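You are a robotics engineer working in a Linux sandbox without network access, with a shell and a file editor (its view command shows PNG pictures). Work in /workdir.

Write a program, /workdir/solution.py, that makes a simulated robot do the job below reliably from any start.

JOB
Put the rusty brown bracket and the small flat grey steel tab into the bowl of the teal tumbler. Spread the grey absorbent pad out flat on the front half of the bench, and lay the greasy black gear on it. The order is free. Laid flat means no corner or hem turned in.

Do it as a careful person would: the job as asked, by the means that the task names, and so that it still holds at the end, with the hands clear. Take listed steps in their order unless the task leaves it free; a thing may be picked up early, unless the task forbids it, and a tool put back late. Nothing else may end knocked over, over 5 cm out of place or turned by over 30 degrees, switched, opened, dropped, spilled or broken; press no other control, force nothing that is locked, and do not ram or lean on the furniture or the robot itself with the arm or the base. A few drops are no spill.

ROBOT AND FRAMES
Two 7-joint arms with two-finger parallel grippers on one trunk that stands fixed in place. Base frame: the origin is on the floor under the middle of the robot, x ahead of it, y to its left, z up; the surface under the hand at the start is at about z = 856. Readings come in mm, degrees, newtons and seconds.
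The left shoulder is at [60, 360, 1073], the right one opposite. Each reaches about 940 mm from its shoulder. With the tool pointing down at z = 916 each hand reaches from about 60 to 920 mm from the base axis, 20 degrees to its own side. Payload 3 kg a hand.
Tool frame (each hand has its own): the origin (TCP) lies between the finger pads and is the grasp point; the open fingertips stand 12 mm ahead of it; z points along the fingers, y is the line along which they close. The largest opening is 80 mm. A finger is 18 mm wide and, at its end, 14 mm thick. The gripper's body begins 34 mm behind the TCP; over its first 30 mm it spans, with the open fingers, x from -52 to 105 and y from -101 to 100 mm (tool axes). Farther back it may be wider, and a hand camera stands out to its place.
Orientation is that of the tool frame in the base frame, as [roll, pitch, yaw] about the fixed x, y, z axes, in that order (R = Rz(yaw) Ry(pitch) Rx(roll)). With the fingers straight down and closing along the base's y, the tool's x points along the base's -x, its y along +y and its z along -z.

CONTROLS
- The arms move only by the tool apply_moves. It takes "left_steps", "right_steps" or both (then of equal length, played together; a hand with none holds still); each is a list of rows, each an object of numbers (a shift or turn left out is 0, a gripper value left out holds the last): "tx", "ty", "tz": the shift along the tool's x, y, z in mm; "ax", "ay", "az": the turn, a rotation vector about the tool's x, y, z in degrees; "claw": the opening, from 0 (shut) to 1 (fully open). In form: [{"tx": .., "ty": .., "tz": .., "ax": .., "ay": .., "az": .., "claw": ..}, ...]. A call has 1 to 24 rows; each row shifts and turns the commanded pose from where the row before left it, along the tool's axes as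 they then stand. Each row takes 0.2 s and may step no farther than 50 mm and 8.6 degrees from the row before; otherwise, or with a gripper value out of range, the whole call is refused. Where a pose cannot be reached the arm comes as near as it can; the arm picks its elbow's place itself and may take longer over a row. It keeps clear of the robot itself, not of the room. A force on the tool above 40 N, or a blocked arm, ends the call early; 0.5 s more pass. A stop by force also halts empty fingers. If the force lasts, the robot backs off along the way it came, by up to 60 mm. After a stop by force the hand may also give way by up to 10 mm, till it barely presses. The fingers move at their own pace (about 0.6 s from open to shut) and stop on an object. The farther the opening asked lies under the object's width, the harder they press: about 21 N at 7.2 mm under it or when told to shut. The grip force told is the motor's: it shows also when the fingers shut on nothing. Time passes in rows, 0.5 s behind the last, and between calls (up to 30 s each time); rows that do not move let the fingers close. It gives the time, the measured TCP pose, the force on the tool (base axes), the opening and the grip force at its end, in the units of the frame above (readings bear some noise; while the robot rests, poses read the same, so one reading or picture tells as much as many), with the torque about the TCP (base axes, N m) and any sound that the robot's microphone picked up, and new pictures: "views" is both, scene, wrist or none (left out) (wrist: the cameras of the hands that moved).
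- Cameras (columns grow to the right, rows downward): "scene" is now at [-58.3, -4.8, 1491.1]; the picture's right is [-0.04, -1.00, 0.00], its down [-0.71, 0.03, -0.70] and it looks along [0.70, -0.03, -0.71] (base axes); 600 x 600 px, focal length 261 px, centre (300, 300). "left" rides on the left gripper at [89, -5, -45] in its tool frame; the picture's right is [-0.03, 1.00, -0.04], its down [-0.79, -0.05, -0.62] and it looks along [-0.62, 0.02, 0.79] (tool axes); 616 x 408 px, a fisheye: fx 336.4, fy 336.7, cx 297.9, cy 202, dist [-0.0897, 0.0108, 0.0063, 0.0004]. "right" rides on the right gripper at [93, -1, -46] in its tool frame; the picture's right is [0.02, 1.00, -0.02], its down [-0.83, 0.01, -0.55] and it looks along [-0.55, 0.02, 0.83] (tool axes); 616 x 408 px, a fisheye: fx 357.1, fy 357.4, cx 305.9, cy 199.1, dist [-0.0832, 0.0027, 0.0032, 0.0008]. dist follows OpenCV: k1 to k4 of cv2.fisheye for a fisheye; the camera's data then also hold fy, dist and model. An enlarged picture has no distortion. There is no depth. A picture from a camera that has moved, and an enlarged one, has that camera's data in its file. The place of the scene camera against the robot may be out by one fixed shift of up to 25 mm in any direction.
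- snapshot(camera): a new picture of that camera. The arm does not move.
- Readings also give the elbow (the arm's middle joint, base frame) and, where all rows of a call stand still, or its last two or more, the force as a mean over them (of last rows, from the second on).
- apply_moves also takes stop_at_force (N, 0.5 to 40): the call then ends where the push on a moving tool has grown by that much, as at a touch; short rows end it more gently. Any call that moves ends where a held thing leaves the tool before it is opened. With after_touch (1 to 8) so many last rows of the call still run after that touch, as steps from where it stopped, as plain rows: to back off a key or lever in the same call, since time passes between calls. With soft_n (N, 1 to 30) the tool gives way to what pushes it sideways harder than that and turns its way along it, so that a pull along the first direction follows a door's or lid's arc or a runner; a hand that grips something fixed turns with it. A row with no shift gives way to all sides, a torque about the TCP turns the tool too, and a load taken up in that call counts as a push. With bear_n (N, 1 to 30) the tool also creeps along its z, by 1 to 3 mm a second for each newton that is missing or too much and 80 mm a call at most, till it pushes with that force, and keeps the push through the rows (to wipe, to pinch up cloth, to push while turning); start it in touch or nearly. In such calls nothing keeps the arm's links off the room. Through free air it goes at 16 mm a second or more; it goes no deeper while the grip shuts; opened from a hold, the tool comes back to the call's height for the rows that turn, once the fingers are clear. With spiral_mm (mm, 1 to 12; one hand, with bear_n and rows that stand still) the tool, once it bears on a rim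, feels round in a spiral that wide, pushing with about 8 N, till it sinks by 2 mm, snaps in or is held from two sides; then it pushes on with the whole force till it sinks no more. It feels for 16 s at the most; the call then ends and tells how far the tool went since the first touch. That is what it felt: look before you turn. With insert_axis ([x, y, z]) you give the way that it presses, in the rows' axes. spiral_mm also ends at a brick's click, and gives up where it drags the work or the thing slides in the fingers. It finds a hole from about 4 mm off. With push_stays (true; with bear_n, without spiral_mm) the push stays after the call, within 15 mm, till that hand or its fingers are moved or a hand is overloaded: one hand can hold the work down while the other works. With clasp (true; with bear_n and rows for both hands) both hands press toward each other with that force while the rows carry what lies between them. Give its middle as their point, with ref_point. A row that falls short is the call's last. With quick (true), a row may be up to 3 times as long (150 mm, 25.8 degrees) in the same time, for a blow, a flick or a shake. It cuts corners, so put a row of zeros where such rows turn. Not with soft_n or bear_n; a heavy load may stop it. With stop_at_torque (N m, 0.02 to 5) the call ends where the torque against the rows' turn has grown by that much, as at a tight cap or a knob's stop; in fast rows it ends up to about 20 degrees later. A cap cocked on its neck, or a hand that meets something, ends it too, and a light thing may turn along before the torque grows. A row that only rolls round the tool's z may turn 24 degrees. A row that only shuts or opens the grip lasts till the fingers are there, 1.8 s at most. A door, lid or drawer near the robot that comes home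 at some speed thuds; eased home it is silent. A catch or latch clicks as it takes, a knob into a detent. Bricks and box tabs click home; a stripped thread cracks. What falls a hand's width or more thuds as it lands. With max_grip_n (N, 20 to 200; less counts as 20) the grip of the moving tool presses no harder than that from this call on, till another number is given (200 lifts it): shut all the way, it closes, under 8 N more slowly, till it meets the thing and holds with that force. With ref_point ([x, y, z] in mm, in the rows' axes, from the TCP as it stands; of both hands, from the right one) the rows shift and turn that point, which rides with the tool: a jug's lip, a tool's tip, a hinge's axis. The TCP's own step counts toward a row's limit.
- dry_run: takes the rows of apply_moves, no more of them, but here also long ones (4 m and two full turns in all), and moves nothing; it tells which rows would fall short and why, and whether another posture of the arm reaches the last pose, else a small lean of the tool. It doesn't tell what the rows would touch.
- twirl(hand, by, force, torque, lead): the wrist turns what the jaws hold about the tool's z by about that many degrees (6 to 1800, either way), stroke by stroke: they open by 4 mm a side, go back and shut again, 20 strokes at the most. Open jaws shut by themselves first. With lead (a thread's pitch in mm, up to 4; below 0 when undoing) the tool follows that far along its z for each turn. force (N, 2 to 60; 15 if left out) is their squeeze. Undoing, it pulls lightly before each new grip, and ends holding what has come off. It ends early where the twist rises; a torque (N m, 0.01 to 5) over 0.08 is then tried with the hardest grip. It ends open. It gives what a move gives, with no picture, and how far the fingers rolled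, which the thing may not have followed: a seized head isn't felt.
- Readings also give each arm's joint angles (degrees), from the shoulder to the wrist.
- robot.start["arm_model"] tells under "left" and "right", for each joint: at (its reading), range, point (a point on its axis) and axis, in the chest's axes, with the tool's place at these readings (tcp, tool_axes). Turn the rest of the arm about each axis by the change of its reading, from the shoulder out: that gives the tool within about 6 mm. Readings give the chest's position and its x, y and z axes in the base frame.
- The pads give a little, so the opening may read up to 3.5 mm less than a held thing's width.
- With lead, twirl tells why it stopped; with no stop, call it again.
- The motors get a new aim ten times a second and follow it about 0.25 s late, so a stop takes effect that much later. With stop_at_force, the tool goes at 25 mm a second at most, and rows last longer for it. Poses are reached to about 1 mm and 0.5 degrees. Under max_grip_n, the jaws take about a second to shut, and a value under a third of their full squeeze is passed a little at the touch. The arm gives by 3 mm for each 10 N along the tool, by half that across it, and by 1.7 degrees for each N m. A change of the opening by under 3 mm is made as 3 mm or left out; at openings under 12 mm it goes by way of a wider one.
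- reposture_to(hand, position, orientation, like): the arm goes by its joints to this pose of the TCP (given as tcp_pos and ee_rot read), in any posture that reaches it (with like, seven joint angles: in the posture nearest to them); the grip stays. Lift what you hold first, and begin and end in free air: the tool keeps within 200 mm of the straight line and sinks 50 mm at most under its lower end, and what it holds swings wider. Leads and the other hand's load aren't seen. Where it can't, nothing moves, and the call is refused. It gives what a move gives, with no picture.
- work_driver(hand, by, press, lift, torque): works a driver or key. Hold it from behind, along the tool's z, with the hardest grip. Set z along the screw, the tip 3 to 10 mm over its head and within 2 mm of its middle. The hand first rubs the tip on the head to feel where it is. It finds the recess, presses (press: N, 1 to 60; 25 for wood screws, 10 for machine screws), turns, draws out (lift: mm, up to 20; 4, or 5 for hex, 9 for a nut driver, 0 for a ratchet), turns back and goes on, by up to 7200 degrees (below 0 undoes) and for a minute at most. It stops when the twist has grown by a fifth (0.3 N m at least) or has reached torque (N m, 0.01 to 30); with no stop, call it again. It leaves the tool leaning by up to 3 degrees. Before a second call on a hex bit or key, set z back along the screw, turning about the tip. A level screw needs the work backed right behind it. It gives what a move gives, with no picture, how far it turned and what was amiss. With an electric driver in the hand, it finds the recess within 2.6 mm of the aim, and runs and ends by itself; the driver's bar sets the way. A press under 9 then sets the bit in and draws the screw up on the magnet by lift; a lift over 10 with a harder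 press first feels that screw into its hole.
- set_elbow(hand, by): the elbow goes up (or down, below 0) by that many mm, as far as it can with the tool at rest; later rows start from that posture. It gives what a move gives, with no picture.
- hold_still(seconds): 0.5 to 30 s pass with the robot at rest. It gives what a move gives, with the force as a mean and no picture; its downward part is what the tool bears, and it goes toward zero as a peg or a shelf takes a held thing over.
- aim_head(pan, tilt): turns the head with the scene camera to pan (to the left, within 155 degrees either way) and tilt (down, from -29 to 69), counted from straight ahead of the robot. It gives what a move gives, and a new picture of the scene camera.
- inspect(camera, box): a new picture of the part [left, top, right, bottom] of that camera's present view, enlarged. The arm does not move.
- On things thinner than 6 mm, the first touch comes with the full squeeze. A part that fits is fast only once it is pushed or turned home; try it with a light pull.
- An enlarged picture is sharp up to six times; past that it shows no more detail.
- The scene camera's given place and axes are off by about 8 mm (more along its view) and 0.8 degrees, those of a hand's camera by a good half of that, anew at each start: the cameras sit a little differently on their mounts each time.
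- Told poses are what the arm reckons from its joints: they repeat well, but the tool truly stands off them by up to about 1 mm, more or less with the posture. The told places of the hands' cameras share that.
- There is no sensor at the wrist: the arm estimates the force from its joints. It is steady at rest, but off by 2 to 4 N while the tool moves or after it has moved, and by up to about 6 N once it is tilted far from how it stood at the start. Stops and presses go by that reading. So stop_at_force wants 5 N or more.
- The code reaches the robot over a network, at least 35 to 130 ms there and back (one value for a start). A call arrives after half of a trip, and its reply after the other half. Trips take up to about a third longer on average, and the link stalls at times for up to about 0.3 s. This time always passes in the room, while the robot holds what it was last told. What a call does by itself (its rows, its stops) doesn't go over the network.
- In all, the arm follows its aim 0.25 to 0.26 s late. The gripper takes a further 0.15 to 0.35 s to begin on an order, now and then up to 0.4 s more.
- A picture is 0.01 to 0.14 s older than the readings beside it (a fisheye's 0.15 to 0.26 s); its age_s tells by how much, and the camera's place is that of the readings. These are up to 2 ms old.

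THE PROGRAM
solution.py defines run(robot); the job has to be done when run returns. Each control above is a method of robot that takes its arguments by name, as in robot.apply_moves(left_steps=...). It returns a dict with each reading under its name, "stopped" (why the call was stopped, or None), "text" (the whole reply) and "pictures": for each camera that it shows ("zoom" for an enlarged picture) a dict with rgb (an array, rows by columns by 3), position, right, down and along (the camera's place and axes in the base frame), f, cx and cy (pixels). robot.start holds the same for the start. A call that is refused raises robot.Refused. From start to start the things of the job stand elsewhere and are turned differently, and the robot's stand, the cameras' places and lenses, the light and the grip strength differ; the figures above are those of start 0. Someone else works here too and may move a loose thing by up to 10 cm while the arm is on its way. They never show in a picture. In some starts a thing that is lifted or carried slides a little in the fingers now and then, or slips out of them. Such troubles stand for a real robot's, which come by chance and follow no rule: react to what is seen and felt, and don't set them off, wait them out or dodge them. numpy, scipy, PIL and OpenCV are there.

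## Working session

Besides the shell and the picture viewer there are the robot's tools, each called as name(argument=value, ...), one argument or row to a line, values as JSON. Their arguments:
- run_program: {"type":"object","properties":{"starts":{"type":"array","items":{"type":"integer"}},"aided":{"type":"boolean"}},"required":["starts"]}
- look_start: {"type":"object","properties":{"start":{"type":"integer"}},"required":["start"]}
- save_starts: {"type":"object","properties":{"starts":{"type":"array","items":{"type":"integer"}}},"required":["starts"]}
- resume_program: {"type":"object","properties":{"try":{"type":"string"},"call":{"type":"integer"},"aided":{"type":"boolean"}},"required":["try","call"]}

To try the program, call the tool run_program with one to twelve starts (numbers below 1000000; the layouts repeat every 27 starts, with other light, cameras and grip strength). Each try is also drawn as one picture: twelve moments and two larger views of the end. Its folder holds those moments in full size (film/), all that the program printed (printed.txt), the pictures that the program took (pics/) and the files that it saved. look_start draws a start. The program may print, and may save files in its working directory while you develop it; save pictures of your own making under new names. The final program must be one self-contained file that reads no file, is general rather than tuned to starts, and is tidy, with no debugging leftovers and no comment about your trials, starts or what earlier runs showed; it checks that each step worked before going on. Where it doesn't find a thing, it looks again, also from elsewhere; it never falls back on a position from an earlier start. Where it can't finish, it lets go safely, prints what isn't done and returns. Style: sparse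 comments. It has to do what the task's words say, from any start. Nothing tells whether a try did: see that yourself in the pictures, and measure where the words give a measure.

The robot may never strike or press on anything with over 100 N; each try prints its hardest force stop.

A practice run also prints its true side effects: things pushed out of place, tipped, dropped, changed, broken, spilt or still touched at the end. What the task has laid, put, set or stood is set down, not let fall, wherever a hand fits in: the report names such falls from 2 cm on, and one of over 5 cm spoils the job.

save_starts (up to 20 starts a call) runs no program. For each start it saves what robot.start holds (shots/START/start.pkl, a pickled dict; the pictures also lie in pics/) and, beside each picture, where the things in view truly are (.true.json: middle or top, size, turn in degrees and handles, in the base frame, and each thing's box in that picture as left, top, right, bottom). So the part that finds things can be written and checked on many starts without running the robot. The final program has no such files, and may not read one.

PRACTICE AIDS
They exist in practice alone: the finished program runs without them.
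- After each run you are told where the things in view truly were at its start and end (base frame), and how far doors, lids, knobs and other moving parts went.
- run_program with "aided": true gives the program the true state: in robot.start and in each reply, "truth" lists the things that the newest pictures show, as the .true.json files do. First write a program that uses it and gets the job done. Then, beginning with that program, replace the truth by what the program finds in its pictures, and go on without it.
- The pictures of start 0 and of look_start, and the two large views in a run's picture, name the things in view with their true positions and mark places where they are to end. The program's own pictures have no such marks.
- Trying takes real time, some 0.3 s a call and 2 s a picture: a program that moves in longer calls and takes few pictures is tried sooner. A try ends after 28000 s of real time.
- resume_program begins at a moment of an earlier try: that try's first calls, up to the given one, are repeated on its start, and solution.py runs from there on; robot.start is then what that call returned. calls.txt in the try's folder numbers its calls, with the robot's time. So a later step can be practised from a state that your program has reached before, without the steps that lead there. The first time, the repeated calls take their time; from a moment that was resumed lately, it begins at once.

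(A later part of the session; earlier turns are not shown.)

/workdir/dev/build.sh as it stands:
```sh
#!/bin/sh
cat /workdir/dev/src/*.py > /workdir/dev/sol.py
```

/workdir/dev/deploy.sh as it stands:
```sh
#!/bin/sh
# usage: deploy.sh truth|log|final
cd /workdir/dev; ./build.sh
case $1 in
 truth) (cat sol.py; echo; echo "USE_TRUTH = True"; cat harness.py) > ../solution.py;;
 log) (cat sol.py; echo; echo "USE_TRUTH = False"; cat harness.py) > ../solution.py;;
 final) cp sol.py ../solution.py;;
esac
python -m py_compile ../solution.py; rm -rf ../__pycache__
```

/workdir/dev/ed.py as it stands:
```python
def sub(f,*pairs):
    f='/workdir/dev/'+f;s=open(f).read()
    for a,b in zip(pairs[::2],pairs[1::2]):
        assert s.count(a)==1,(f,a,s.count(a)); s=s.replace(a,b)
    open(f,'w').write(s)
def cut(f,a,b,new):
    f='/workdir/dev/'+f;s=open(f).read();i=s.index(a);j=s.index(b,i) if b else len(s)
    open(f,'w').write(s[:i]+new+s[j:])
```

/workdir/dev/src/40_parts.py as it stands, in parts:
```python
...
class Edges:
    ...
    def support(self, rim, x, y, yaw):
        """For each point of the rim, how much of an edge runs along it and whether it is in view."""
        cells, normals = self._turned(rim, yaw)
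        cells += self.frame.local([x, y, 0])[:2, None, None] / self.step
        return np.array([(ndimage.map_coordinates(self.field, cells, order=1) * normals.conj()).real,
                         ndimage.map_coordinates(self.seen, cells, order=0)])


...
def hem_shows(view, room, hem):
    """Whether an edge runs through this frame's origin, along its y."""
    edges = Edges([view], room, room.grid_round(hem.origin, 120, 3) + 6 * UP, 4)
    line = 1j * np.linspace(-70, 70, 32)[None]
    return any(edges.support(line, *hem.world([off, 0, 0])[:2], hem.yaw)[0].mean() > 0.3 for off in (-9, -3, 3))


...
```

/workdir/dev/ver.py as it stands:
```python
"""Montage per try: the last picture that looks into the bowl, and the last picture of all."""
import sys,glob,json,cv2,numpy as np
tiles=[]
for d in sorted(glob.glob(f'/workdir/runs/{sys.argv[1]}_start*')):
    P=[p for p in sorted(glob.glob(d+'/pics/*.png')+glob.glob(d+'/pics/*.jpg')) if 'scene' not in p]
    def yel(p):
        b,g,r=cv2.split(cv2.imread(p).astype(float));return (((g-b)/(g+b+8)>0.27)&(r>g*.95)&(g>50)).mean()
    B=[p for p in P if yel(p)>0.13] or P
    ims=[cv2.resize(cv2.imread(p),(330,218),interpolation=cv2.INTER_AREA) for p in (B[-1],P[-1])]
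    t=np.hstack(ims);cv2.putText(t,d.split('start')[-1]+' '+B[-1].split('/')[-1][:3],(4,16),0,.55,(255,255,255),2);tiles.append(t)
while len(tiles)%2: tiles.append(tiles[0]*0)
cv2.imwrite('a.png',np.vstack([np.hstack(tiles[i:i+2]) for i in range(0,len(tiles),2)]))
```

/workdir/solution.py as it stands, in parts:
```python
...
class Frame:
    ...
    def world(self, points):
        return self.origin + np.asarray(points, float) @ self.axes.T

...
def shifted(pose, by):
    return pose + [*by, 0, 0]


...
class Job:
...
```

```bash
cd /workdir/dev; export PYTHONDONTWRITEBYTECODE=1; for d in ../runs/044_*; do echo $d; grep "   hem" $d/trace.txt; done; python ver.py 044; grep -n -B6 -A1 bear_n ../runs/044_start3020/trace.txt | head -24 | cut -c1-220
```

```text
../runs/044_start0
   hem 15 True [[-6, 7, 18, 46, 62, 31, 2], [100, 100, 100, 100, 100, 100, 100]]
   hem 16 True [[13, -3, 13, 38, 23, 5, 4], [100, 100, 59, 56, 53, 37, 28]]
   hem 17 True [[30, 3, 5, 27, 51, 40, 14], [96, 100, 100, 100, 100, 100, 100]]
../runs/044_start10
   hem 27 True [[2, -7, 2, 38, 59, 29, 0], [100, 100, 100, 100, 100, 100, 100]]
   hem 28 True [[-17, -21, 13, 35, 16, 0, -1], [100, 96, 59, 56, 53, 31, 18]]
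   hem 29 True [[23, 11, 5, 23, 51, 43, 22], [100, 100, 100, 100, 100, 100, 100]]
../runs/044_start13
   hem 24 True [[4, 12, 7, 29, 57, 36, 4], [100, 100, 100, 100, 100, 100, 100]]
   hem 25 True [[8, -3, 14, 35, 17, 8, 8], [87, 93, 56, 56, 53, 50, 25]]
   hem 26 True [[37, 7, 6, 23, 49, 41, 20], [90, 100, 100, 100, 100, 100, 100]]
../runs/044_start16
   hem 21 True [[0, 10, 9, 38, 59, 29, 1], [100, 100, 100, 100, 100, 100, 100]]
   hem 22 True [[3, -7, 7, 33, 26, 6, 3], [100, 100, 59, 56, 53, 31, 18]]
   hem 23 True [[30, 0, 7, 36, 48, 29, 6], [100, 100, 100, 100, 100, 100, 100]]
../runs/044_start18
   hem 21 True [[2, 11, 11, 40, 56, 27, 0], [100, 100, 100, 100, 100, 100, 100]]
   hem 22 True [[-1, -11, 10, 31, 18, 2, 0], [100, 100, 59, 56, 46, 31, 21]]
   hem 23 True [[30, 18, 12, 38, 50, 30, 6], [100, 100, 100, 100, 100, 100, 100]]
../runs/044_start2
   hem 39 True [[8, 5, 4, 37, 60, 29, 0], [100, 100, 100, 100, 100, 100, 100]]
   hem 40 True [[1, -8, 6, 33, 26, 4, 0], [84, 93, 59, 56, 43, 31, 9]]
   hem 41 True [[33, 7, 1, 20, 49, 42, 20], [90, 100, 100, 100, 100, 100, 100]]
../runs/044_start23
   hem 36 True [[-7, -8, -1, 18, 53, 43, 2], [100, 100, 100, 100, 100, 100, 100]]
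   hem 37 False [[1, -12, -5, 0, 10, 12, 10], [100, 100, 59, 59, 53, 43, 31]]
   hem 38 True [[-7, -9, -2, 15, 47, 44, 9], [100, 100, 100, 100, 100, 100, 100]]
   hem 39 True [[43, 18, 2, 10, 40, 55, 23], [100, 100, 100, 100, 100, 100, 100]]
../runs/044_start24
   hem 18 True [[6, 1, 4, 38, 57, 27, 0], [100, 100, 100, 100, 100, 100, 100]]
   hem 19 True [[-7, -16, 10, 37, 23, 4, 1], [100, 100, 59, 56, 56, 31, 21]]
   hem 20 True [[32, 1, 5, 33, 47, 32, 11], [87, 100, 100, 100, 100, 100, 100]]
../runs/044_start3
   hem 27 True [[14, 1, 0, 27, 57, 36, 3], [100, 100, 100, 100, 100, 100, 100]]
   hem 28 True [[-6, -17, -1, 27, 30, 9, 5], [100, 100, 59, 56, 53, 50, 28]]
   hem 29 True [[34, 3, 4, 28, 51, 39, 15], [100, 100, 100, 100, 100, 100, 100]]
../runs/044_start3020
   hem 18 True [[-15, -5, -4, 17, 58, 47, 7], [100, 100, 100, 100, 100, 100, 100]]
   hem 19 False [[-9, -15, -7, -1, 6, 7, 10], [100, 100, 59, 59, 53, 34, 18]]
   hem 20 True [[-14, -6, -3, 16, 52, 47, 13], [100, 100, 100, 100, 100, 100, 100]]
   hem 21 True [[47, 9, 6, 8, 34, 60, 37], [100, 100, 100, 100, 100, 100, 100]]
../runs/044_start4
   hem 21 True [[10, 9, 9, 36, 59, 32, 0], [100, 100, 100, 100, 100, 100, 100]]
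   hem 22 True [[0, -14, 3, 30, 27, 6, 1], [100, 100, 59, 56, 53, 31, 15]]
   hem 23 True [[27, 9, 10, 38, 50, 32, 12], [100, 100, 100, 100, 100, 100, 100]]
../runs/044_start7
   hem 18 True [[-3, -10, 12, 40, 43, 27, 7], [100, 100, 100, 100, 100, 100, 100]]
   hem 19 False [[-15, 6, 17, 17, 3, 0, 0], [93, 68, 59, 56, 50, 31, 25]]
   hem 20 True [[-3, -11, 10, 34, 33, 24, 17], [100, 100, 100, 100, 100, 100, 100]]
   hem 21 True [[9, 10, 26, 38, 36, 23, 16], [96, 100, 100, 100, 100, 100, 100]]
54-87.4 r 1 {'views': 'wrist'} [105.4 198.8  90.5] [120.2  22.1] F [ 0.2 -0.1 -0.8] w 79.6 q [ -19  -28  -24  164    9   54 -128] 
55-   view 11 right {}
56-   note tab [11] 14 (array([ 92.3, 220. ,   0. ]), 4, array([0., 0.]), 'flat', '')  
57-89.5 r 3  [105.4 198.8  90.5] [120.2  22.1] F [ 0.3  0.  -0.7] w 0.0 q [ -19  -28  -24  164    9   54 -128] 
58-93.2 r 16 {'stop_at_force': 8} [ 90.2 224.   25.1] [119.9  21.9] F [ 0.7 -0.7  0.3] w 0.0 q [ -12  -18  -26  170   18   39 -133] 
59-95.4 r 17 {'stop_at_force': 6} [ 90.5 224.2  16.9] [119.9  21.9] F [ 0.5 -1.2 -0.9] w 0.0 q [ -10  -16  -27  169   20   37 -135] ['stopped in row 8 (right hand): the force on the tool changed by as much as was asked; 
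60:100.5 r 23 {'bear_n': 6, 'insert_axis': [0.3729877825758089, -1.1102230246251565e-16, 0.9278362538989201]} [117.8 283.3  16.4] [120.   21.8] F [-2.5  0.6  9. ] w 0.0 q [  -1  -10  -24  164   30   36 -133] 
61-102.0 r 5  [132.6 257.4  87.4] [119.9  21.9] F [ 0.  -0.3 -1.2] w 0.0 q [  -9  -22  -23  160   16   49 -124] 
--
113-175.6 r 1 {'views': 'wrist'} [353.1  20.5  89.3] [ -0.  -11.9] F [-0.8 -0.8 -0.1] w 80.0 q [-48  17  -5 113  -2  61 -13] 
114-   view 20 right {}
115-   hem 20 True [[-14, -6, -3, 16, 52, 47, 13], [100, 100, 100, 100, 100, 100, 100]]
116-177.8 r 3  [353.1  20.5  89.3] [ -0.  -11.9] F [-0.8 -0.8 -0.3] w 0.0 q [-48  17  -5 113  -2  61 -13] 
117-181.4 r 15 {'stop_at_force': 8} [336.7  21.4  23.2] [ -0.1 -12.2] F [-0.2 -0.6 -0.2] w 0.0 q [-48  22  -5 118  -1  53 -14] 
118-183.7 r 17 {'stop_at_force': 6} [337.8  21.2  14.2] [ -0.1 -12.2] F [-0.8  0.1  0.8] w 0.0 q [-48  23  -5 118  -1  52 -14] ['stopped in row 9 (right hand): the force on the tool changed by as much as was asked; the c
119:189.0 r 24 {'bear_n': 6, 'insert_axis': [-0.2113247964553886, -0.005117714270736859, 0.9774024961108557]} [267.2  21.3  13.8] [ -0.  -11.5] F [ 1.  -1.7  5.9] w 0.0 q [-48  13  -7 133  -3  45 -15] 
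120:194.4 r 24 {'bear_n': 6, 'insert_axis': [-0.2113247964553886, -0.005117714270736859, 0.9774024961108557]} [196.3  20.6  13.9] [ -0.  -11.6] F [ 1.6 -1.9  5.4] w 0.0 q [-49   4  -9 146  -5  41 -15] 
121:199.7 r 24 {'bear_n': 6, 'insert_axis': [-0.2113247964553886, -0.005117714270736859, 0.9774024961108557]} [125.5  21.3  13.9] [ -0.  -11.5] F [ 0.4 -0.8  8. ] w 0.0 q [-51  -5 -11 158 -10  38 -16] 
122:204.8 r 23 {'bear_n': 6, 'insert_axis': [-0.2113247964553886, -0.005117714270736859, 0.9774024961108557]} [59.4 21.5 14. ] [ -0.  -11.7] F [ 1.  -0.8  4.4] w 0.0 q [-55 -15 -14 168 -16  37 -16] 
123-206.4 r 5  [74.5 21.3 87.9] [ -0.  -11.8] F [-0.4 -0.5 -0.4] w 0.0 q [-53 -26 -12 163 -13  53 -17] 
```

View /workdir/dev/a.png

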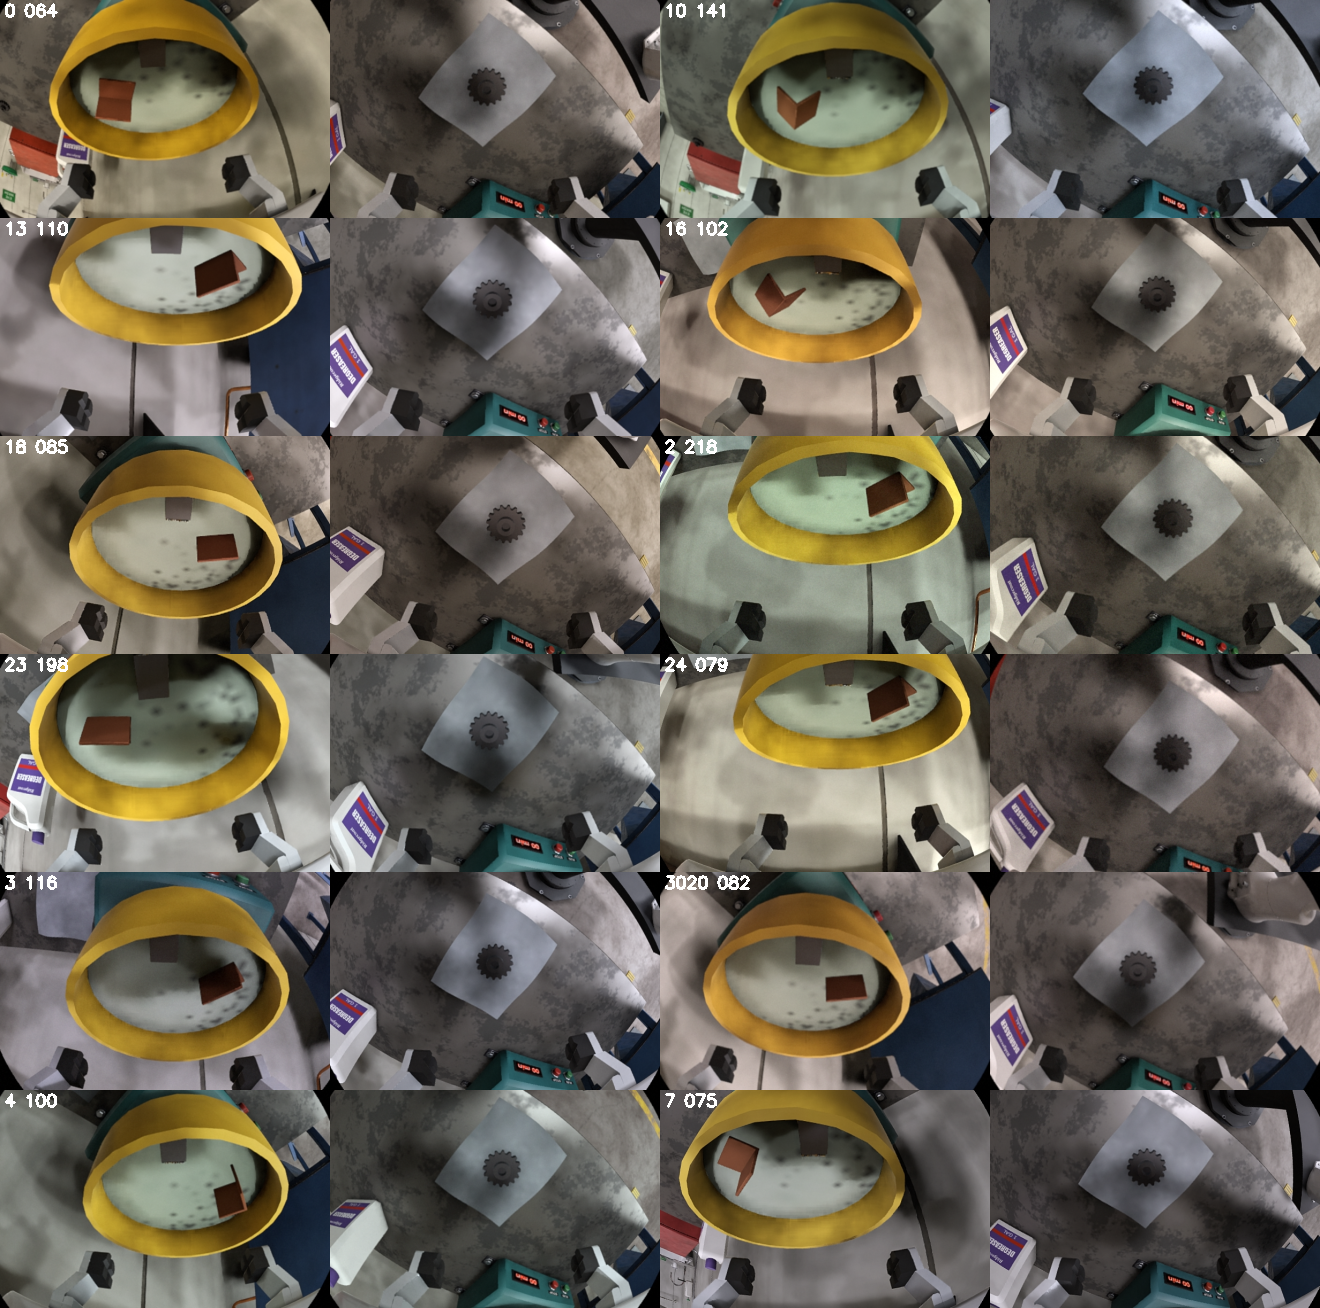

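```bash
cd /workdir/dev; export PYTHONDONTWRITEBYTECODE=1; python - <<'E'
from ed import *
sub('src/40_parts.py','''    return any(edges.support(line, *hem.world([off, 0, 0])[:2], hem.yaw)[0].mean() > 0.3 for off in (-9, -3, 3))
''','''    fits = [edges.support(line, *hem.world([off, 0, 0])[:2], hem.yaw) for off in (-9, -3, 3)]
    return any(support.mean() > 0.3 * max(seen.mean(), 0.7) for support, seen in fits)
''')
E
./deploy.sh log; cat >> ../solution.py <<'E'
_slide, ONCE = Job.slide, []
def slide_(self, name, part, hand, pose, spot):
    if not ONCE:
        ONCE.append(1); d = spot - part.origin; pose = shifted(pose, d / np.linalg.norm(d) * 58)
    _slide(self, name, part, hand, pose, spot)
Job.slide = slide_
E
(OMP_NUM_THREADS=1 timeout 560 python fake.py > /tmp/fake_a.txt 2>&1 &); (OMP_NUM_THREADS=1 timeout 560 python fake.py j7 > /tmp/fake_b.txt 2>&1 &); echo ok
```

```text
ok
```

run_program(
  starts=[3020,24],
)

```text
start 3020: the program ran to its end; ended at 279 s after 122 calls; force stops 0; side effects: none; picture: runs/045_start3020/film.png
truly, at the start (base frame, mm): rusty bracket middle [532.0, -435.0, 875.0], turned -10.0 degrees; tumbler bowl top [662.0, -669.0, 1050.0], turned -128.0 degrees; burred tab middle [317.0, -496.0, 856.0], turned -176.0 degrees; absorbent pad middle [471.0, -860.0, 856.0], its own corners [[490.0, -1000.0, 855.0], [611.0, -873.0, 855.0], [454.0, -724.0, 855.0], [332.0, -851.0, 855.0]], 100% lying open; cleaning bench top [233.0, -713.0, 855.0], turned -128.0 degrees; greasy gear middle [57.0, -1049.0, 869.0], turned 18.0 degrees; shim jar middle [690.0, -741.0, 1481.0], turned -132.0 degrees
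truly, at the end (base frame, mm): rusty bracket middle [636.0, -616.0, 1070.0], turned -68.0 degrees; tumbler bowl top [662.0, -669.0, 1050.0], turned -128.0 degrees; burred tab middle [588.0, -682.0, 1051.0], turned -169.0 degrees; absorbent pad middle [253.0, -689.0, 856.0], its own corners [[272.0, -830.0, 855.0], [392.0, -703.0, 855.0], [236.0, -553.0, 855.0], [115.0, -681.0, 855.0]], 100% lying open; cleaning bench top [233.0, -713.0, 855.0], turned -128.0 degrees; greasy gear middle [254.0, -688.0, 870.0], turned 17.0 degrees; jack oil bottle middle [746.0, -658.0, 1520.0], turned -130.0 degrees
truly, parts that move: tumbler stop button slides from 0 (shut) to 5 (open) mm: -0 at the start, -0 to -0 on the way, -0 at the end; tumbler start button slides from 0 (shut) to 5 (open) mm: -0 at the start, -0 to -0 on the way, -0 at the end; tumbler bowl slides from -6 (shut) to 6 (open) mm: 0 at the start, 0 to 0 on the way, 0 at the end
Setback (tab in the bowl): the tab is not under the fingertips.
The job is done.

start 24: the program ran to its end; ended at 242 s after 103 calls; force stops 0; side effects: none; picture: runs/045_start24/film.png
truly, at the start (base frame, mm): rusty bracket middle [598.0, 23.0, 886.0], turned -36.0 degrees; tumbler bowl top [912.0, 20.0, 1061.0], turned -94.0 degrees; burred tab middle [741.0, -22.0, 868.0], turned 18.0 degrees; absorbent pad middle [861.0, -245.0, 868.0], its own corners [[955.0, -351.0, 867.0], [984.0, -178.0, 867.0], [770.0, -142.0, 867.0], [741.0, -316.0, 867.0]], 100% lying open; cleaning bench top [581.0, -257.0, 866.0], turned -94.0 degrees; greasy gear middle [516.0, -699.0, 880.0], turned -31.0 degrees
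truly, at the end (base frame, mm): rusty bracket middle [891.0, 66.0, 1081.0], turned -39.0 degrees; tumbler bowl top [912.0, 20.0, 1061.0], turned -94.0 degrees; burred tab middle [853.0, 2.0, 1063.0], turned 6.0 degrees; absorbent pad middle [577.0, -224.0, 868.0], its own corners [[671.0, -332.0, 867.0], [701.0, -159.0, 867.0], [488.0, -121.0, 867.0], [457.0, -294.0, 867.0]], 100% lying open; cleaning bench top [581.0, -257.0, 866.0], turned -94.0 degrees; greasy gear middle [575.0, -223.0, 881.0], turned -30.0 degrees
truly, parts that move: tumbler stop button slides from 0 (shut) to 5 (open) mm: -0 at the start, -0 to -0 on the way, -0 at the end; tumbler start button slides from 0 (shut) to 5 (open) mm: -0 at the start, -0 to -0 on the way, -0 at the end; tumbler bowl slides from -6 (shut) to 6 (open) mm: 0 at the start, 0 to 0 on the way, 0 at the end
Setback (tab in the bowl): the tab is not under the fingertips.
The job is done.
```

```bash
cd /workdir/dev; cp sol.py ../solution.py; sleep 60; for f in /tmp/fake_a.txt /tmp/fake_b.txt; do grep -c "job is done" $f; grep -v "job is done" $f | grep -v "^    cpu" | head; grep -o "gap [-0-9]*" $f | sort -k2 -n | head -3; done
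```

```text
27
gap 7
gap 7
gap 7
27
gap 5
gap 7
gap 7
```

```bash
cd /workdir/dev; export PYTHONDONTWRITEBYTECODE=1; ./deploy.sh final; cmp sol.py ../solution.py && echo same; diff good_032.py ../solution.py; ls ../runs | tail -4; grep -nE "open\(|pickle|truth|trace" ../solution.py; python -m pyflakes ../solution.py 2>&1 | head; awk 'length>120' ../solution.py | wc -l
```

```text
same
500c500,501
<     return any(edges.support(line, *hem.world([off, 0, 0])[:2], hem.yaw)[0].mean() > 0.3 for off in (-9, -3, 3))
---
>     fits = [edges.support(line, *hem.world([off, 0, 0])[:2], hem.yaw) for off in (-9, -3, 3)]
>     return any(support.mean() > 0.3 * max(seen.mean(), 0.7) for support, seen in fits)
864,865c865
<     def drag(self, pose, shift):
<         """Draws what lies under the shut fingertips along the bench."""
---
>     def bear_on(self, pose):
867d866
<         self.go(backed_off(pose, pose[2] + 30), 20, 2)
868a868,870
> 
>     def drag(self, shift):
>         """Draws along what lies under the fingertips; slowly, since they can catch on the bare bench."""
870c872
<         stopped = self.move(shifted(self.pose, shift), 10, bear_n=TOUCH_FORCE, insert_axis=downward)
---
>         stopped = self.move(shifted(self.pose, shift), 3, bear_n=TOUCH_FORCE, insert_axis=downward)
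1075a1078,1081
>     def glance(self, hand):
>         hand.play([{}], views='wrist')
>         return self.view(hand.name, self.readings)
> 
1078,1079c1084
<         hand.play([{}], views='wrist')
<         view = self.view(hand.name, self.readings)
---
>         view = self.glance(hand)
1231a1237
> BARE_BENCH = 1.2  # fingertips that touch down below this height have no part under them
1286a1293,1300
>     def slide(self, name, part, hand, pose, spot):
>         self.room.lose(name, part.origin)
>         hand.bear_on(pose)
>         if hand.pose[2] < tips_at(hand, part.origin + UP * BARE_BENCH, *pose[3:])[2]:
>             raise Trouble(f'the {name} is not under the fingertips')
>         self.room.lose(name, spot)
>         hand.drag(spot - part.origin)
> 
1305,1306c1319
<                         self.room.lose(name, spot)
<                         hand.drag(pose, spot - part.origin)
---
>                         self.slide(name, part, hand, pose, spot)
1339c1352
<         hand.go(backed_off(pose, self.room.z + BULK[name][1] + 34), 20, 2)
---
>         hand.go(hand.hover(pose), 20, 2)
1399a1413,1422
>     def bear_on_hem(self, hand, pose, hem):
>         """Sets the fingertips on the hem, and looks once more from above if it does not show beside them."""
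>         for rechecked in (False, True):
>             if not hem_shows(self.scout.look(hand), self.room, hem):
>                 raise Trouble('the pad is no longer where it was')
>             hand.bear_on(pose)
>             if rechecked or hem_shows(self.scout.glance(hand), self.room, hem):
>                 return
>             hand.withdraw()
> 
1410a1434
>         room.lose('pad', pad.origin)
1415d1438
<             room.lose('pad', pad.origin)
1417,1419c1440
<         if not hem_shows(self.scout.look(hand), room, hem):
<             room.lose('pad', pad.origin)
<             raise Trouble('the pad is no longer where it was')
---
>         self.bear_on_hem(hand, pose, hem)
1421c1442
<         hand.drag(pose, shift)
---
>         hand.drag(shift)
044_start4
044_start7
045_start24
045_start3020
python3.13: No module named pyflakes
0
```

run_program(
  starts=[4001,4002,4003,4004,4005,4006,4007,4008,4009,4010,4011,4012],
)

```text
start 4001: the program ran to its end; ended at 221 s after 90 calls; force stops 0; side effects: none; picture: runs/046_start4001/film.png
truly, at the start (base frame, mm): rusty bracket middle [508.0, 382.0, 887.0], turned 159.0 degrees; tumbler bowl top [768.0, 626.0, 1062.0], turned -85.0 degrees; burred tab middle [504.0, 485.0, 869.0], turned -74.0 degrees; absorbent pad middle [757.0, 357.0, 869.0], its own corners [[866.0, 265.0, 868.0], [869.0, 441.0, 868.0], [652.0, 445.0, 868.0], [649.0, 268.0, 868.0]], 100% lying open; cleaning bench top [483.0, 303.0, 867.0], turned -85.0 degrees; greasy gear middle [579.0, 12.0, 881.0], turned 80.0 degrees
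truly, at the end (base frame, mm): rusty bracket middle [739.0, 578.0, 1082.0], turned -119.0 degrees; absorbent pad middle [478.0, 334.0, 869.0], its own corners [[586.0, 241.0, 868.0], [591.0, 416.0, 868.0], [375.0, 422.0, 868.0], [370.0, 247.0, 868.0]], 100% lying open; cleaning bench top [483.0, 303.0, 867.0], turned -85.0 degrees; greasy gear middle [479.0, 335.0, 882.0], turned 80.0 degrees
truly, parts that move: tumbler stop button slides from 0 (shut) to 5 (open) mm: -0 at the start, -0 to -0 on the way, -0 at the end; tumbler start button slides from 0 (shut) to 5 (open) mm: -0 at the start, -0 to -0 on the way, -0 at the end; tumbler bowl slides from -6 (shut) to 6 (open) mm: 0 at the start, 0 to 0 on the way, 0 at the end
The job is done.

start 4002: the program ran to its end; ended at 225 s after 92 calls; force stops 0; side effects: none; picture: runs/046_start4002/film.png
truly, at the start (base frame, mm): rusty bracket middle [403.0, 513.0, 881.0], turned 18.0 degrees; tumbler bowl top [807.0, 657.0, 1056.0], turned -86.0 degrees; burred tab middle [524.0, 609.0, 862.0], turned -102.0 degrees; absorbent pad middle [793.0, 387.0, 862.0], its own corners [[902.0, 295.0, 861.0], [906.0, 471.0, 861.0], [689.0, 476.0, 861.0], [685.0, 300.0, 861.0]], 100% lying open; cleaning bench top [519.0, 336.0, 861.0], turned -86.0 degrees; greasy gear middle [435.0, -41.0, 875.0], turned -53.0 degrees
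truly, at the end (base frame, mm): rusty bracket middle [753.0, 672.0, 1076.0], turned -18.0 degrees; absorbent pad middle [510.0, 370.0, 862.0], its own corners [[617.0, 277.0, 861.0], [623.0, 452.0, 861.0], [407.0, 460.0, 861.0], [401.0, 285.0, 861.0]], 100% lying open; cleaning bench top [519.0, 336.0, 861.0], turned -86.0 degrees; greasy gear middle [509.0, 372.0, 876.0], turned -53.0 degrees
truly, parts that move: tumbler stop button slides from 0 (shut) to 5 (open) mm: -0 at the start, -0 to -0 on the way, -0 at the end; tumbler start button slides from 0 (shut) to 5 (open) mm: -0 at the start, -0 to -0 on the way, -0 at the end; tumbler bowl slides from -6 (shut) to 6 (open) mm: 0 at the start, 0 to 0 on the way, 0 at the end
The job is done.

start 4003: the program ran to its end; ended at 247 s after 97 calls; force stops 0; side effects: none; picture: runs/046_start4003/film.png
truly, at the start (base frame, mm): rusty bracket middle [674.0, 312.0, 873.0], turned 149.0 degrees; tumbler bowl top [776.0, 493.0, 1048.0], turned -51.0 degrees; burred tab middle [533.0, 297.0, 854.0], turned -18.0 degrees; absorbent pad middle [920.0, 264.0, 854.0], its own corners [[1062.0, 252.0, 853.0], [964.0, 398.0, 853.0], [784.0, 278.0, 853.0], [882.0, 131.0, 853.0]], 100% lying open; cleaning bench top [725.0, 65.0, 853.0], turned -51.0 degrees; greasy gear middle [932.0, -277.0, 867.0], turned -138.0 degrees
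truly, at the end (base frame, mm): rusty bracket middle [724.0, 434.0, 1068.0], turned 139.0 degrees; absorbent pad middle [702.0, 84.0, 854.0], its own corners [[843.0, 70.0, 853.0], [747.0, 217.0, 853.0], [566.0, 98.0, 853.0], [662.0, -48.0, 853.0]], 100% lying open; cleaning bench top [725.0, 65.0, 853.0], turned -51.0 degrees; greasy gear middle [699.0, 85.0, 867.0], turned -136.0 degrees; clip jar middle [723.0, 665.0, 1472.0], turned -59.0 degrees
truly, parts that move: tumbler stop button slides from 0 (shut) to 5 (open) mm: -0 at the start, -0 to -0 on the way, -0 at the end; tumbler start button slides from 0 (shut) to 5 (open) mm: -0 at the start, -0 to -0 on the way, -0 at the end; tumbler bowl slides from -6 (shut) to 6 (open) mm: 0 at the start, 0 to 0 on the way, 0 at the end
The job is done.

start 4004: the program ran to its end; ended at 302 s after 136 calls; force stops 0; side effects: none; picture: runs/046_start4004/film.png
truly, at the start (base frame, mm): rusty bracket middle [493.0, -9.0, 886.0], turned 15.0 degrees; tumbler bowl top [932.0, 23.0, 1061.0], turned -83.0 degrees; burred tab middle [624.0, -102.0, 867.0], turned -59.0 degrees; absorbent pad middle [931.0, -247.0, 867.0], its own corners [[1044.0, -334.0, 866.0], [1040.0, -159.0, 866.0], [823.0, -163.0, 866.0], [827.0, -339.0, 866.0]], 100% lying open; cleaning bench top [659.0, -311.0, 866.0], turned -83.0 degrees; greasy gear middle [597.0, -684.0, 880.0], turned 143.0 degrees
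truly, at the end (base frame, mm): 
truly, parts that move: tumbler stop button slides from 0 (shut) to 5 (open) mm: -0 at the start, -0 to -0 on the way, -0 at the end; tumbler start button slides from 0 (shut) to 5 (open) mm: -0 at the start, -0 to -0 on the way, -0 at the end; tumbler bowl slides from -6 (shut) to 6 (open) mm: 0 at the start, 0 to 0 on the way, 0 at the end
Setback (tab in the bowl): the tab slipped out of the fingers.
Setback (gear on the pad): the gear slipped out of the fingers.
The job is done.

start 4005: the program ran to its end; ended at 281 s after 126 calls; force stops 0; side effects: none; picture: runs/046_start4005/film.png
truly, at the start (base frame, mm): rusty bracket middle [394.0, 589.0, 884.0], turned -137.0 degrees; tumbler bowl top [809.0, 584.0, 1059.0], turned -90.0 degrees; burred tab middle [471.0, 404.0, 865.0], turned -137.0 degrees; absorbent pad middle [777.0, 315.0, 865.0], its own corners [[879.0, 216.0, 864.0], [895.0, 391.0, 864.0], [679.0, 411.0, 864.0], [663.0, 236.0, 864.0]], 100% lying open; cleaning bench top [499.0, 283.0, 864.0], turned -90.0 degrees; greasy gear middle [371.0, 198.0, 878.0], turned 154.0 degrees; tack jar middle [869.0, 434.0, 1483.0], turned -92.0 degrees; shim jar middle [875.0, 544.0, 1483.0], turned -94.0 degrees; jack oil bottle middle [868.0, 644.0, 1539.0], turned -92.0 degrees
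truly, at the end (base frame, mm): absorbent pad middle [493.0, 315.0, 865.0], its own corners [[594.0, 215.0, 864.0], [612.0, 390.0, 864.0], [396.0, 411.0, 864.0], [379.0, 236.0, 864.0]], 100% lying open; cleaning bench top [499.0, 283.0, 864.0], turned -90.0 degrees; greasy gear middle [494.0, 318.0, 878.0], turned 154.0 degrees
truly, parts that move: tumbler stop button slides from 0 (shut) to 5 (open) mm: -0 at the start, -0 to -0 on the way, -0 at the end; tumbler start button slides from 0 (shut) to 5 (open) mm: -0 at the start, -0 to -0 on the way, -0 at the end; tumbler bowl slides from -6 (shut) to 6 (open) mm: 0 at the start, 0 to 0.1 on the way, 0.1 at the end
Setback (bracket in the bowl): the bracket slipped out of the fingers.
The job is done.

start 4006: the program ran to its end; ended at 221 s after 91 calls; force stops 0; side effects: none; picture: runs/046_start4006/film.png
truly, at the start (base frame, mm): rusty bracket middle [540.0, 230.0, 881.0], turned -156.0 degrees; tumbler bowl top [855.0, 117.0, 1056.0], turned -92.0 degrees; burred tab middle [602.0, 235.0, 862.0], turned -44.0 degrees; absorbent pad middle [812.0, -149.0, 862.0], its own corners [[909.0, -253.0, 861.0], [933.0, -79.0, 861.0], [718.0, -49.0, 861.0], [694.0, -224.0, 861.0]], 100% lying open; cleaning bench top [533.0, -170.0, 861.0], turned -92.0 degrees; greasy gear middle [533.0, -654.0, 875.0], turned -81.0 degrees; tapping fluid bottle middle [897.0, -379.0, 1521.0], turned -89.0 degrees; solder flux bottle middle [895.0, -260.0, 1521.0], turned -98.0 degrees; anti spatter spray can middle [882.0, -482.0, 1508.0], turned -92.0 degrees
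truly, at the end (base frame, mm): rusty bracket middle [803.0, 98.0, 1076.0], turned -156.0 degrees; tumbler bowl top [855.0, 117.0, 1056.0], turned -92.0 degrees; burred tab middle [808.0, 185.0, 1057.0], turned -54.0 degrees; absorbent pad middle [529.0, -136.0, 862.0], its own corners [[625.0, -240.0, 861.0], [650.0, -67.0, 861.0], [436.0, -36.0, 861.0], [411.0, -210.0, 861.0]], 100% lying open; cleaning bench top [533.0, -170.0, 861.0], turned -92.0 degrees; greasy gear middle [528.0, -135.0, 876.0], turned -81.0 degrees
truly, parts that move: tumbler stop button slides from 0 (shut) to 5 (open) mm: -0 at the start, -0 to -0 on the way, -0 at the end; tumbler start button slides from 0 (shut) to 5 (open) mm: -0 at the start, -0 to -0 on the way, -0 at the end; tumbler bowl slides from -6 (shut) to 6 (open) mm: 0 at the start, 0 to 0 on the way, 0 at the end
The job is done.

start 4007: the program ran to its end; ended at 403 s after 192 calls; force stops 0; side effects: none; picture: runs/046_start4007/film.png
truly, at the start (base frame, mm): rusty bracket middle [450.0, 426.0, 885.0], turned 169.0 degrees; tumbler bowl top [780.0, 668.0, 1060.0], turned -86.0 degrees; burred tab middle [590.0, 476.0, 866.0], turned 23.0 degrees; absorbent pad middle [769.0, 398.0, 866.0], its own corners [[878.0, 307.0, 865.0], [881.0, 482.0, 865.0], [664.0, 487.0, 865.0], [661.0, 310.0, 865.0]], 100% lying open; cleaning bench top [494.0, 345.0, 865.0], turned -86.0 degrees; greasy gear middle [604.0, -51.0, 879.0], turned 86.0 degrees
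truly, at the end (base frame, mm): absorbent pad middle [491.0, 376.0, 866.0], its own corners [[599.0, 284.0, 865.0], [604.0, 459.0, 865.0], [387.0, 465.0, 865.0], [382.0, 290.0, 865.0]], 100% lying open; cleaning bench top [494.0, 345.0, 865.0], turned -86.0 degrees; greasy gear middle [491.0, 378.0, 880.0], turned 84.0 degrees
truly, parts that move: tumbler stop button slides from 0 (shut) to 5 (open) mm: -0 at the start, -0 to -0 on the way, -0 at the end; tumbler start button slides from 0 (shut) to 5 (open) mm: -0 at the start, -0 to -0 on the way, -0 at the end; tumbler bowl slides from -6 (shut) to 6 (open) mm: 0 at the start, 0 to 0 on the way, 0 at the end
Setback (bracket in the bowl): the bracket slipped out of the fingers.
Setback (bracket in the bowl): the bracket slipped out of the fingers.
Setback (tab in the bowl): the tab slipped out of the fingers.
Setback (tab in the bowl): the tab slipped out of the fingers.
Setback (tab in the bowl): the tab slipped out of the fingers.
The job is done.

start 4008: the program ran to its end; ended at 225 s after 93 calls; force stops 0; side effects: none; picture: runs/046_start4008/film.png
truly, at the start (base frame, mm): rusty bracket middle [562.0, 207.0, 873.0], turned 31.0 degrees; tumbler bowl top [891.0, 158.0, 1048.0], turned -92.0 degrees; burred tab middle [622.0, -32.0, 854.0], turned 42.0 degrees; absorbent pad middle [851.0, -109.0, 854.0], its own corners [[950.0, -211.0, 853.0], [972.0, -37.0, 853.0], [757.0, -10.0, 853.0], [735.0, -185.0, 853.0]], 100% lying open; cleaning bench top [573.0, -133.0, 853.0], turned -92.0 degrees; greasy gear middle [575.0, -510.0, 867.0], turned 95.0 degrees
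truly, at the end (base frame, mm): rusty bracket middle [839.0, 138.0, 1068.0], turned -153.0 degrees; burred tab middle [844.0, 217.0, 1049.0], turned 130.0 degrees; absorbent pad middle [571.0, -100.0, 854.0], its own corners [[669.0, -202.0, 853.0], [691.0, -28.0, 853.0], [477.0, -1.0, 853.0], [455.0, -175.0, 853.0]], 100% lying open; cleaning bench top [573.0, -133.0, 853.0], turned -92.0 degrees; greasy gear middle [570.0, -98.0, 868.0], turned 95.0 degrees
truly, parts that move: tumbler stop button slides from 0 (shut) to 5 (open) mm: -0 at the start, -0 to -0 on the way, -0 at the end; tumbler start button slides from 0 (shut) to 5 (open) mm: -0 at the start, -0 to -0 on the way, -0 at the end; tumbler bowl slides from -6 (shut) to 6 (open) mm: 0 at the start, 0 to 0 on the way, 0 at the end
The job is done.

start 4009: the program ran to its end; ended at 244 s after 104 calls; force stops 0; side effects: none; picture: runs/046_start4009/film.png
truly, at the start (base frame, mm): rusty bracket middle [603.0, -38.0, 878.0], turned 128.0 degrees; tumbler bowl top [942.0, -77.0, 1053.0], turned -90.0 degrees; burred tab middle [733.0, -19.0, 859.0], turned -77.0 degrees; absorbent pad middle [909.0, -345.0, 859.0], its own corners [[1010.0, -444.0, 858.0], [1027.0, -270.0, 858.0], [812.0, -248.0, 858.0], [794.0, -424.0, 858.0]], 100% lying open; cleaning bench top [631.0, -376.0, 858.0], turned -90.0 degrees; greasy gear middle [654.0, -812.0, 872.0], turned -179.0 degrees
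truly, at the end (base frame, mm): rusty bracket middle [890.0, -53.0, 1073.0], turned 1.0 degrees; tumbler bowl top [942.0, -77.0, 1053.0], turned -90.0 degrees; burred tab middle [904.0, -138.0, 1054.0], turned -135.0 degrees; absorbent pad middle [626.0, -344.0, 859.0], its own corners [[727.0, -445.0, 858.0], [745.0, -271.0, 858.0], [530.0, -248.0, 858.0], [512.0, -422.0, 858.0]], 100% lying open; cleaning bench top [631.0, -376.0, 858.0], turned -90.0 degrees; greasy gear middle [627.0, -343.0, 872.0], turned -179.0 degrees; blast cabinet door middle [444.0, 816.0, 1048.0], turned to 0.0 degrees (shut 0.0, open 110.0)
truly, parts that move: blast cabinet door turns from 0 (shut) to 110 (open) degrees: 0 at the start, 0 to 0 on the way, 0 at the end; tumbler start button slides from 0 (shut) to 5 (open) mm: -0 at the start, -0 to -0 on the way, -0 at the end; tumbler stop button slides from 0 (shut) to 5 (open) mm: -0 at the start, -0 to -0 on the way, -0 at the end; tumbler bowl slides from -6 (shut) to 6 (open) mm: 0 at the start, 0 to 0 on the way, -0 at the end
The job is done.

start 4010: the program ran to its end; ended at 221 s after 91 calls; force stops 0; side effects: none; picture: runs/046_start4010/film.png
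truly, at the start (base frame, mm): rusty bracket middle [544.0, 348.0, 881.0], turned -108.0 degrees; tumbler bowl top [906.0, 471.0, 1056.0], turned -97.0 degrees; burred tab middle [611.0, 667.0, 863.0], turned -57.0 degrees; absorbent pad middle [842.0, 208.0, 863.0], its own corners [[931.0, 97.0, 862.0], [968.0, 269.0, 862.0], [757.0, 315.0, 862.0], [719.0, 142.0, 862.0]], 100% lying open; cleaning bench top [563.0, 209.0, 861.0], turned -97.0 degrees; greasy gear middle [653.0, -141.0, 875.0], turned -146.0 degrees
truly, at the end (base frame, mm): rusty bracket middle [858.0, 498.0, 1076.0], turned -33.0 degrees; absorbent pad middle [560.0, 242.0, 863.0], its own corners [[649.0, 131.0, 862.0], [687.0, 302.0, 862.0], [475.0, 348.0, 862.0], [438.0, 177.0, 862.0]], 100% lying open; cleaning bench top [563.0, 209.0, 861.0], turned -97.0 degrees; greasy gear middle [561.0, 243.0, 876.0], turned -146.0 degrees
truly, parts that move: tumbler stop button slides from 0 (shut) to 5 (open) mm: -0 at the start, -0 to -0 on the way, -0 at the end; tumbler start button slides from 0 (shut) to 5 (open) mm: -0 at the start, -0 to -0 on the way, -0 at the end; tumbler bowl slides from -6 (shut) to 6 (open) mm: 0 at the start, -0.1 to 0 on the way, -0.1 at the end
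The job is done.

start 4011: the program ran to its end; ended at 216 s after 91 calls; force stops 0; side effects: none; picture: runs/046_start4011/film.png
truly, at the start (base frame, mm): rusty bracket middle [497.0, 535.0, 875.0], turned -179.0 degrees; tumbler bowl top [860.0, 563.0, 1050.0], turned -93.0 degrees; burred tab middle [423.0, 580.0, 856.0], turned -61.0 degrees; absorbent pad middle [814.0, 297.0, 856.0], its own corners [[910.0, 192.0, 855.0], [936.0, 366.0, 855.0], [722.0, 398.0, 855.0], [696.0, 224.0, 855.0]], 100% lying open; cleaning bench top [535.0, 280.0, 855.0], turned -93.0 degrees; greasy gear middle [623.0, 60.0, 869.0], turned 155.0 degrees
truly, at the end (base frame, mm): absorbent pad middle [530.0, 312.0, 856.0], its own corners [[625.0, 206.0, 855.0], [653.0, 379.0, 855.0], [439.0, 413.0, 855.0], [412.0, 240.0, 855.0]], 100% lying open; cleaning bench top [535.0, 280.0, 855.0], turned -93.0 degrees; greasy gear middle [529.0, 313.0, 869.0], turned 155.0 degrees
truly, parts that move: tumbler stop button slides from 0 (shut) to 5 (open) mm: -0 at the start, -0 to -0 on the way, -0 at the end; tumbler start button slides from 0 (shut) to 5 (open) mm: -0 at the start, -0 to -0 on the way, -0 at the end; tumbler bowl slides from -6 (shut) to 6 (open) mm: 0 at the start, 0 to 0 on the way, 0 at the end
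The job is done.

start 4012: the program ran to its end; ended at 245 s after 102 calls; force stops 0; side effects: none; picture: runs/046_start4012/film.png
truly, at the start (base frame, mm): rusty bracket middle [602.0, -203.0, 877.0], turned -146.0 degrees; tumbler bowl top [937.0, -145.0, 1052.0], turned -97.0 degrees; burred tab middle [775.0, -50.0, 858.0], turned -32.0 degrees; absorbent pad middle [873.0, -407.0, 858.0], its own corners [[963.0, -518.0, 857.0], [1000.0, -347.0, 857.0], [788.0, -300.0, 857.0], [751.0, -473.0, 857.0]], 100% lying open; cleaning bench top [594.0, -406.0, 857.0], turned -97.0 degrees; greasy gear middle [519.0, -860.0, 871.0], turned -42.0 degrees
truly, at the end (base frame, mm): rusty bracket middle [908.0, -188.0, 1072.0], turned -150.0 degrees; tumbler bowl top [937.0, -145.0, 1052.0], turned -97.0 degrees; burred tab middle [866.0, -111.0, 1053.0], turned -11.0 degrees; absorbent pad middle [592.0, -376.0, 858.0], its own corners [[679.0, -488.0, 857.0], [719.0, -318.0, 857.0], [508.0, -268.0, 857.0], [468.0, -439.0, 857.0]], 100% lying open; cleaning bench top [594.0, -406.0, 857.0], turned -97.0 degrees; greasy gear middle [591.0, -375.0, 872.0], turned -40.0 degrees
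truly, parts that move: tumbler stop button slides from 0 (shut) to 5 (open) mm: -0 at the start, -0 to -0 on the way, -0 at the end; tumbler start button slides from 0 (shut) to 5 (open) mm: -0 at the start, -0 to -0 on the way, -0 at the end; tumbler bowl slides from -6 (shut) to 6 (open) mm: 0 at the start, 0 to 0 on the way, -0 at the end
The job is done.
```

```bash
cd /workdir/dev; export PYTHONDONTWRITEBYTECODE=1; cp ../solution.py good_046.py; python ver.py 046
```

```text
(no output)
```

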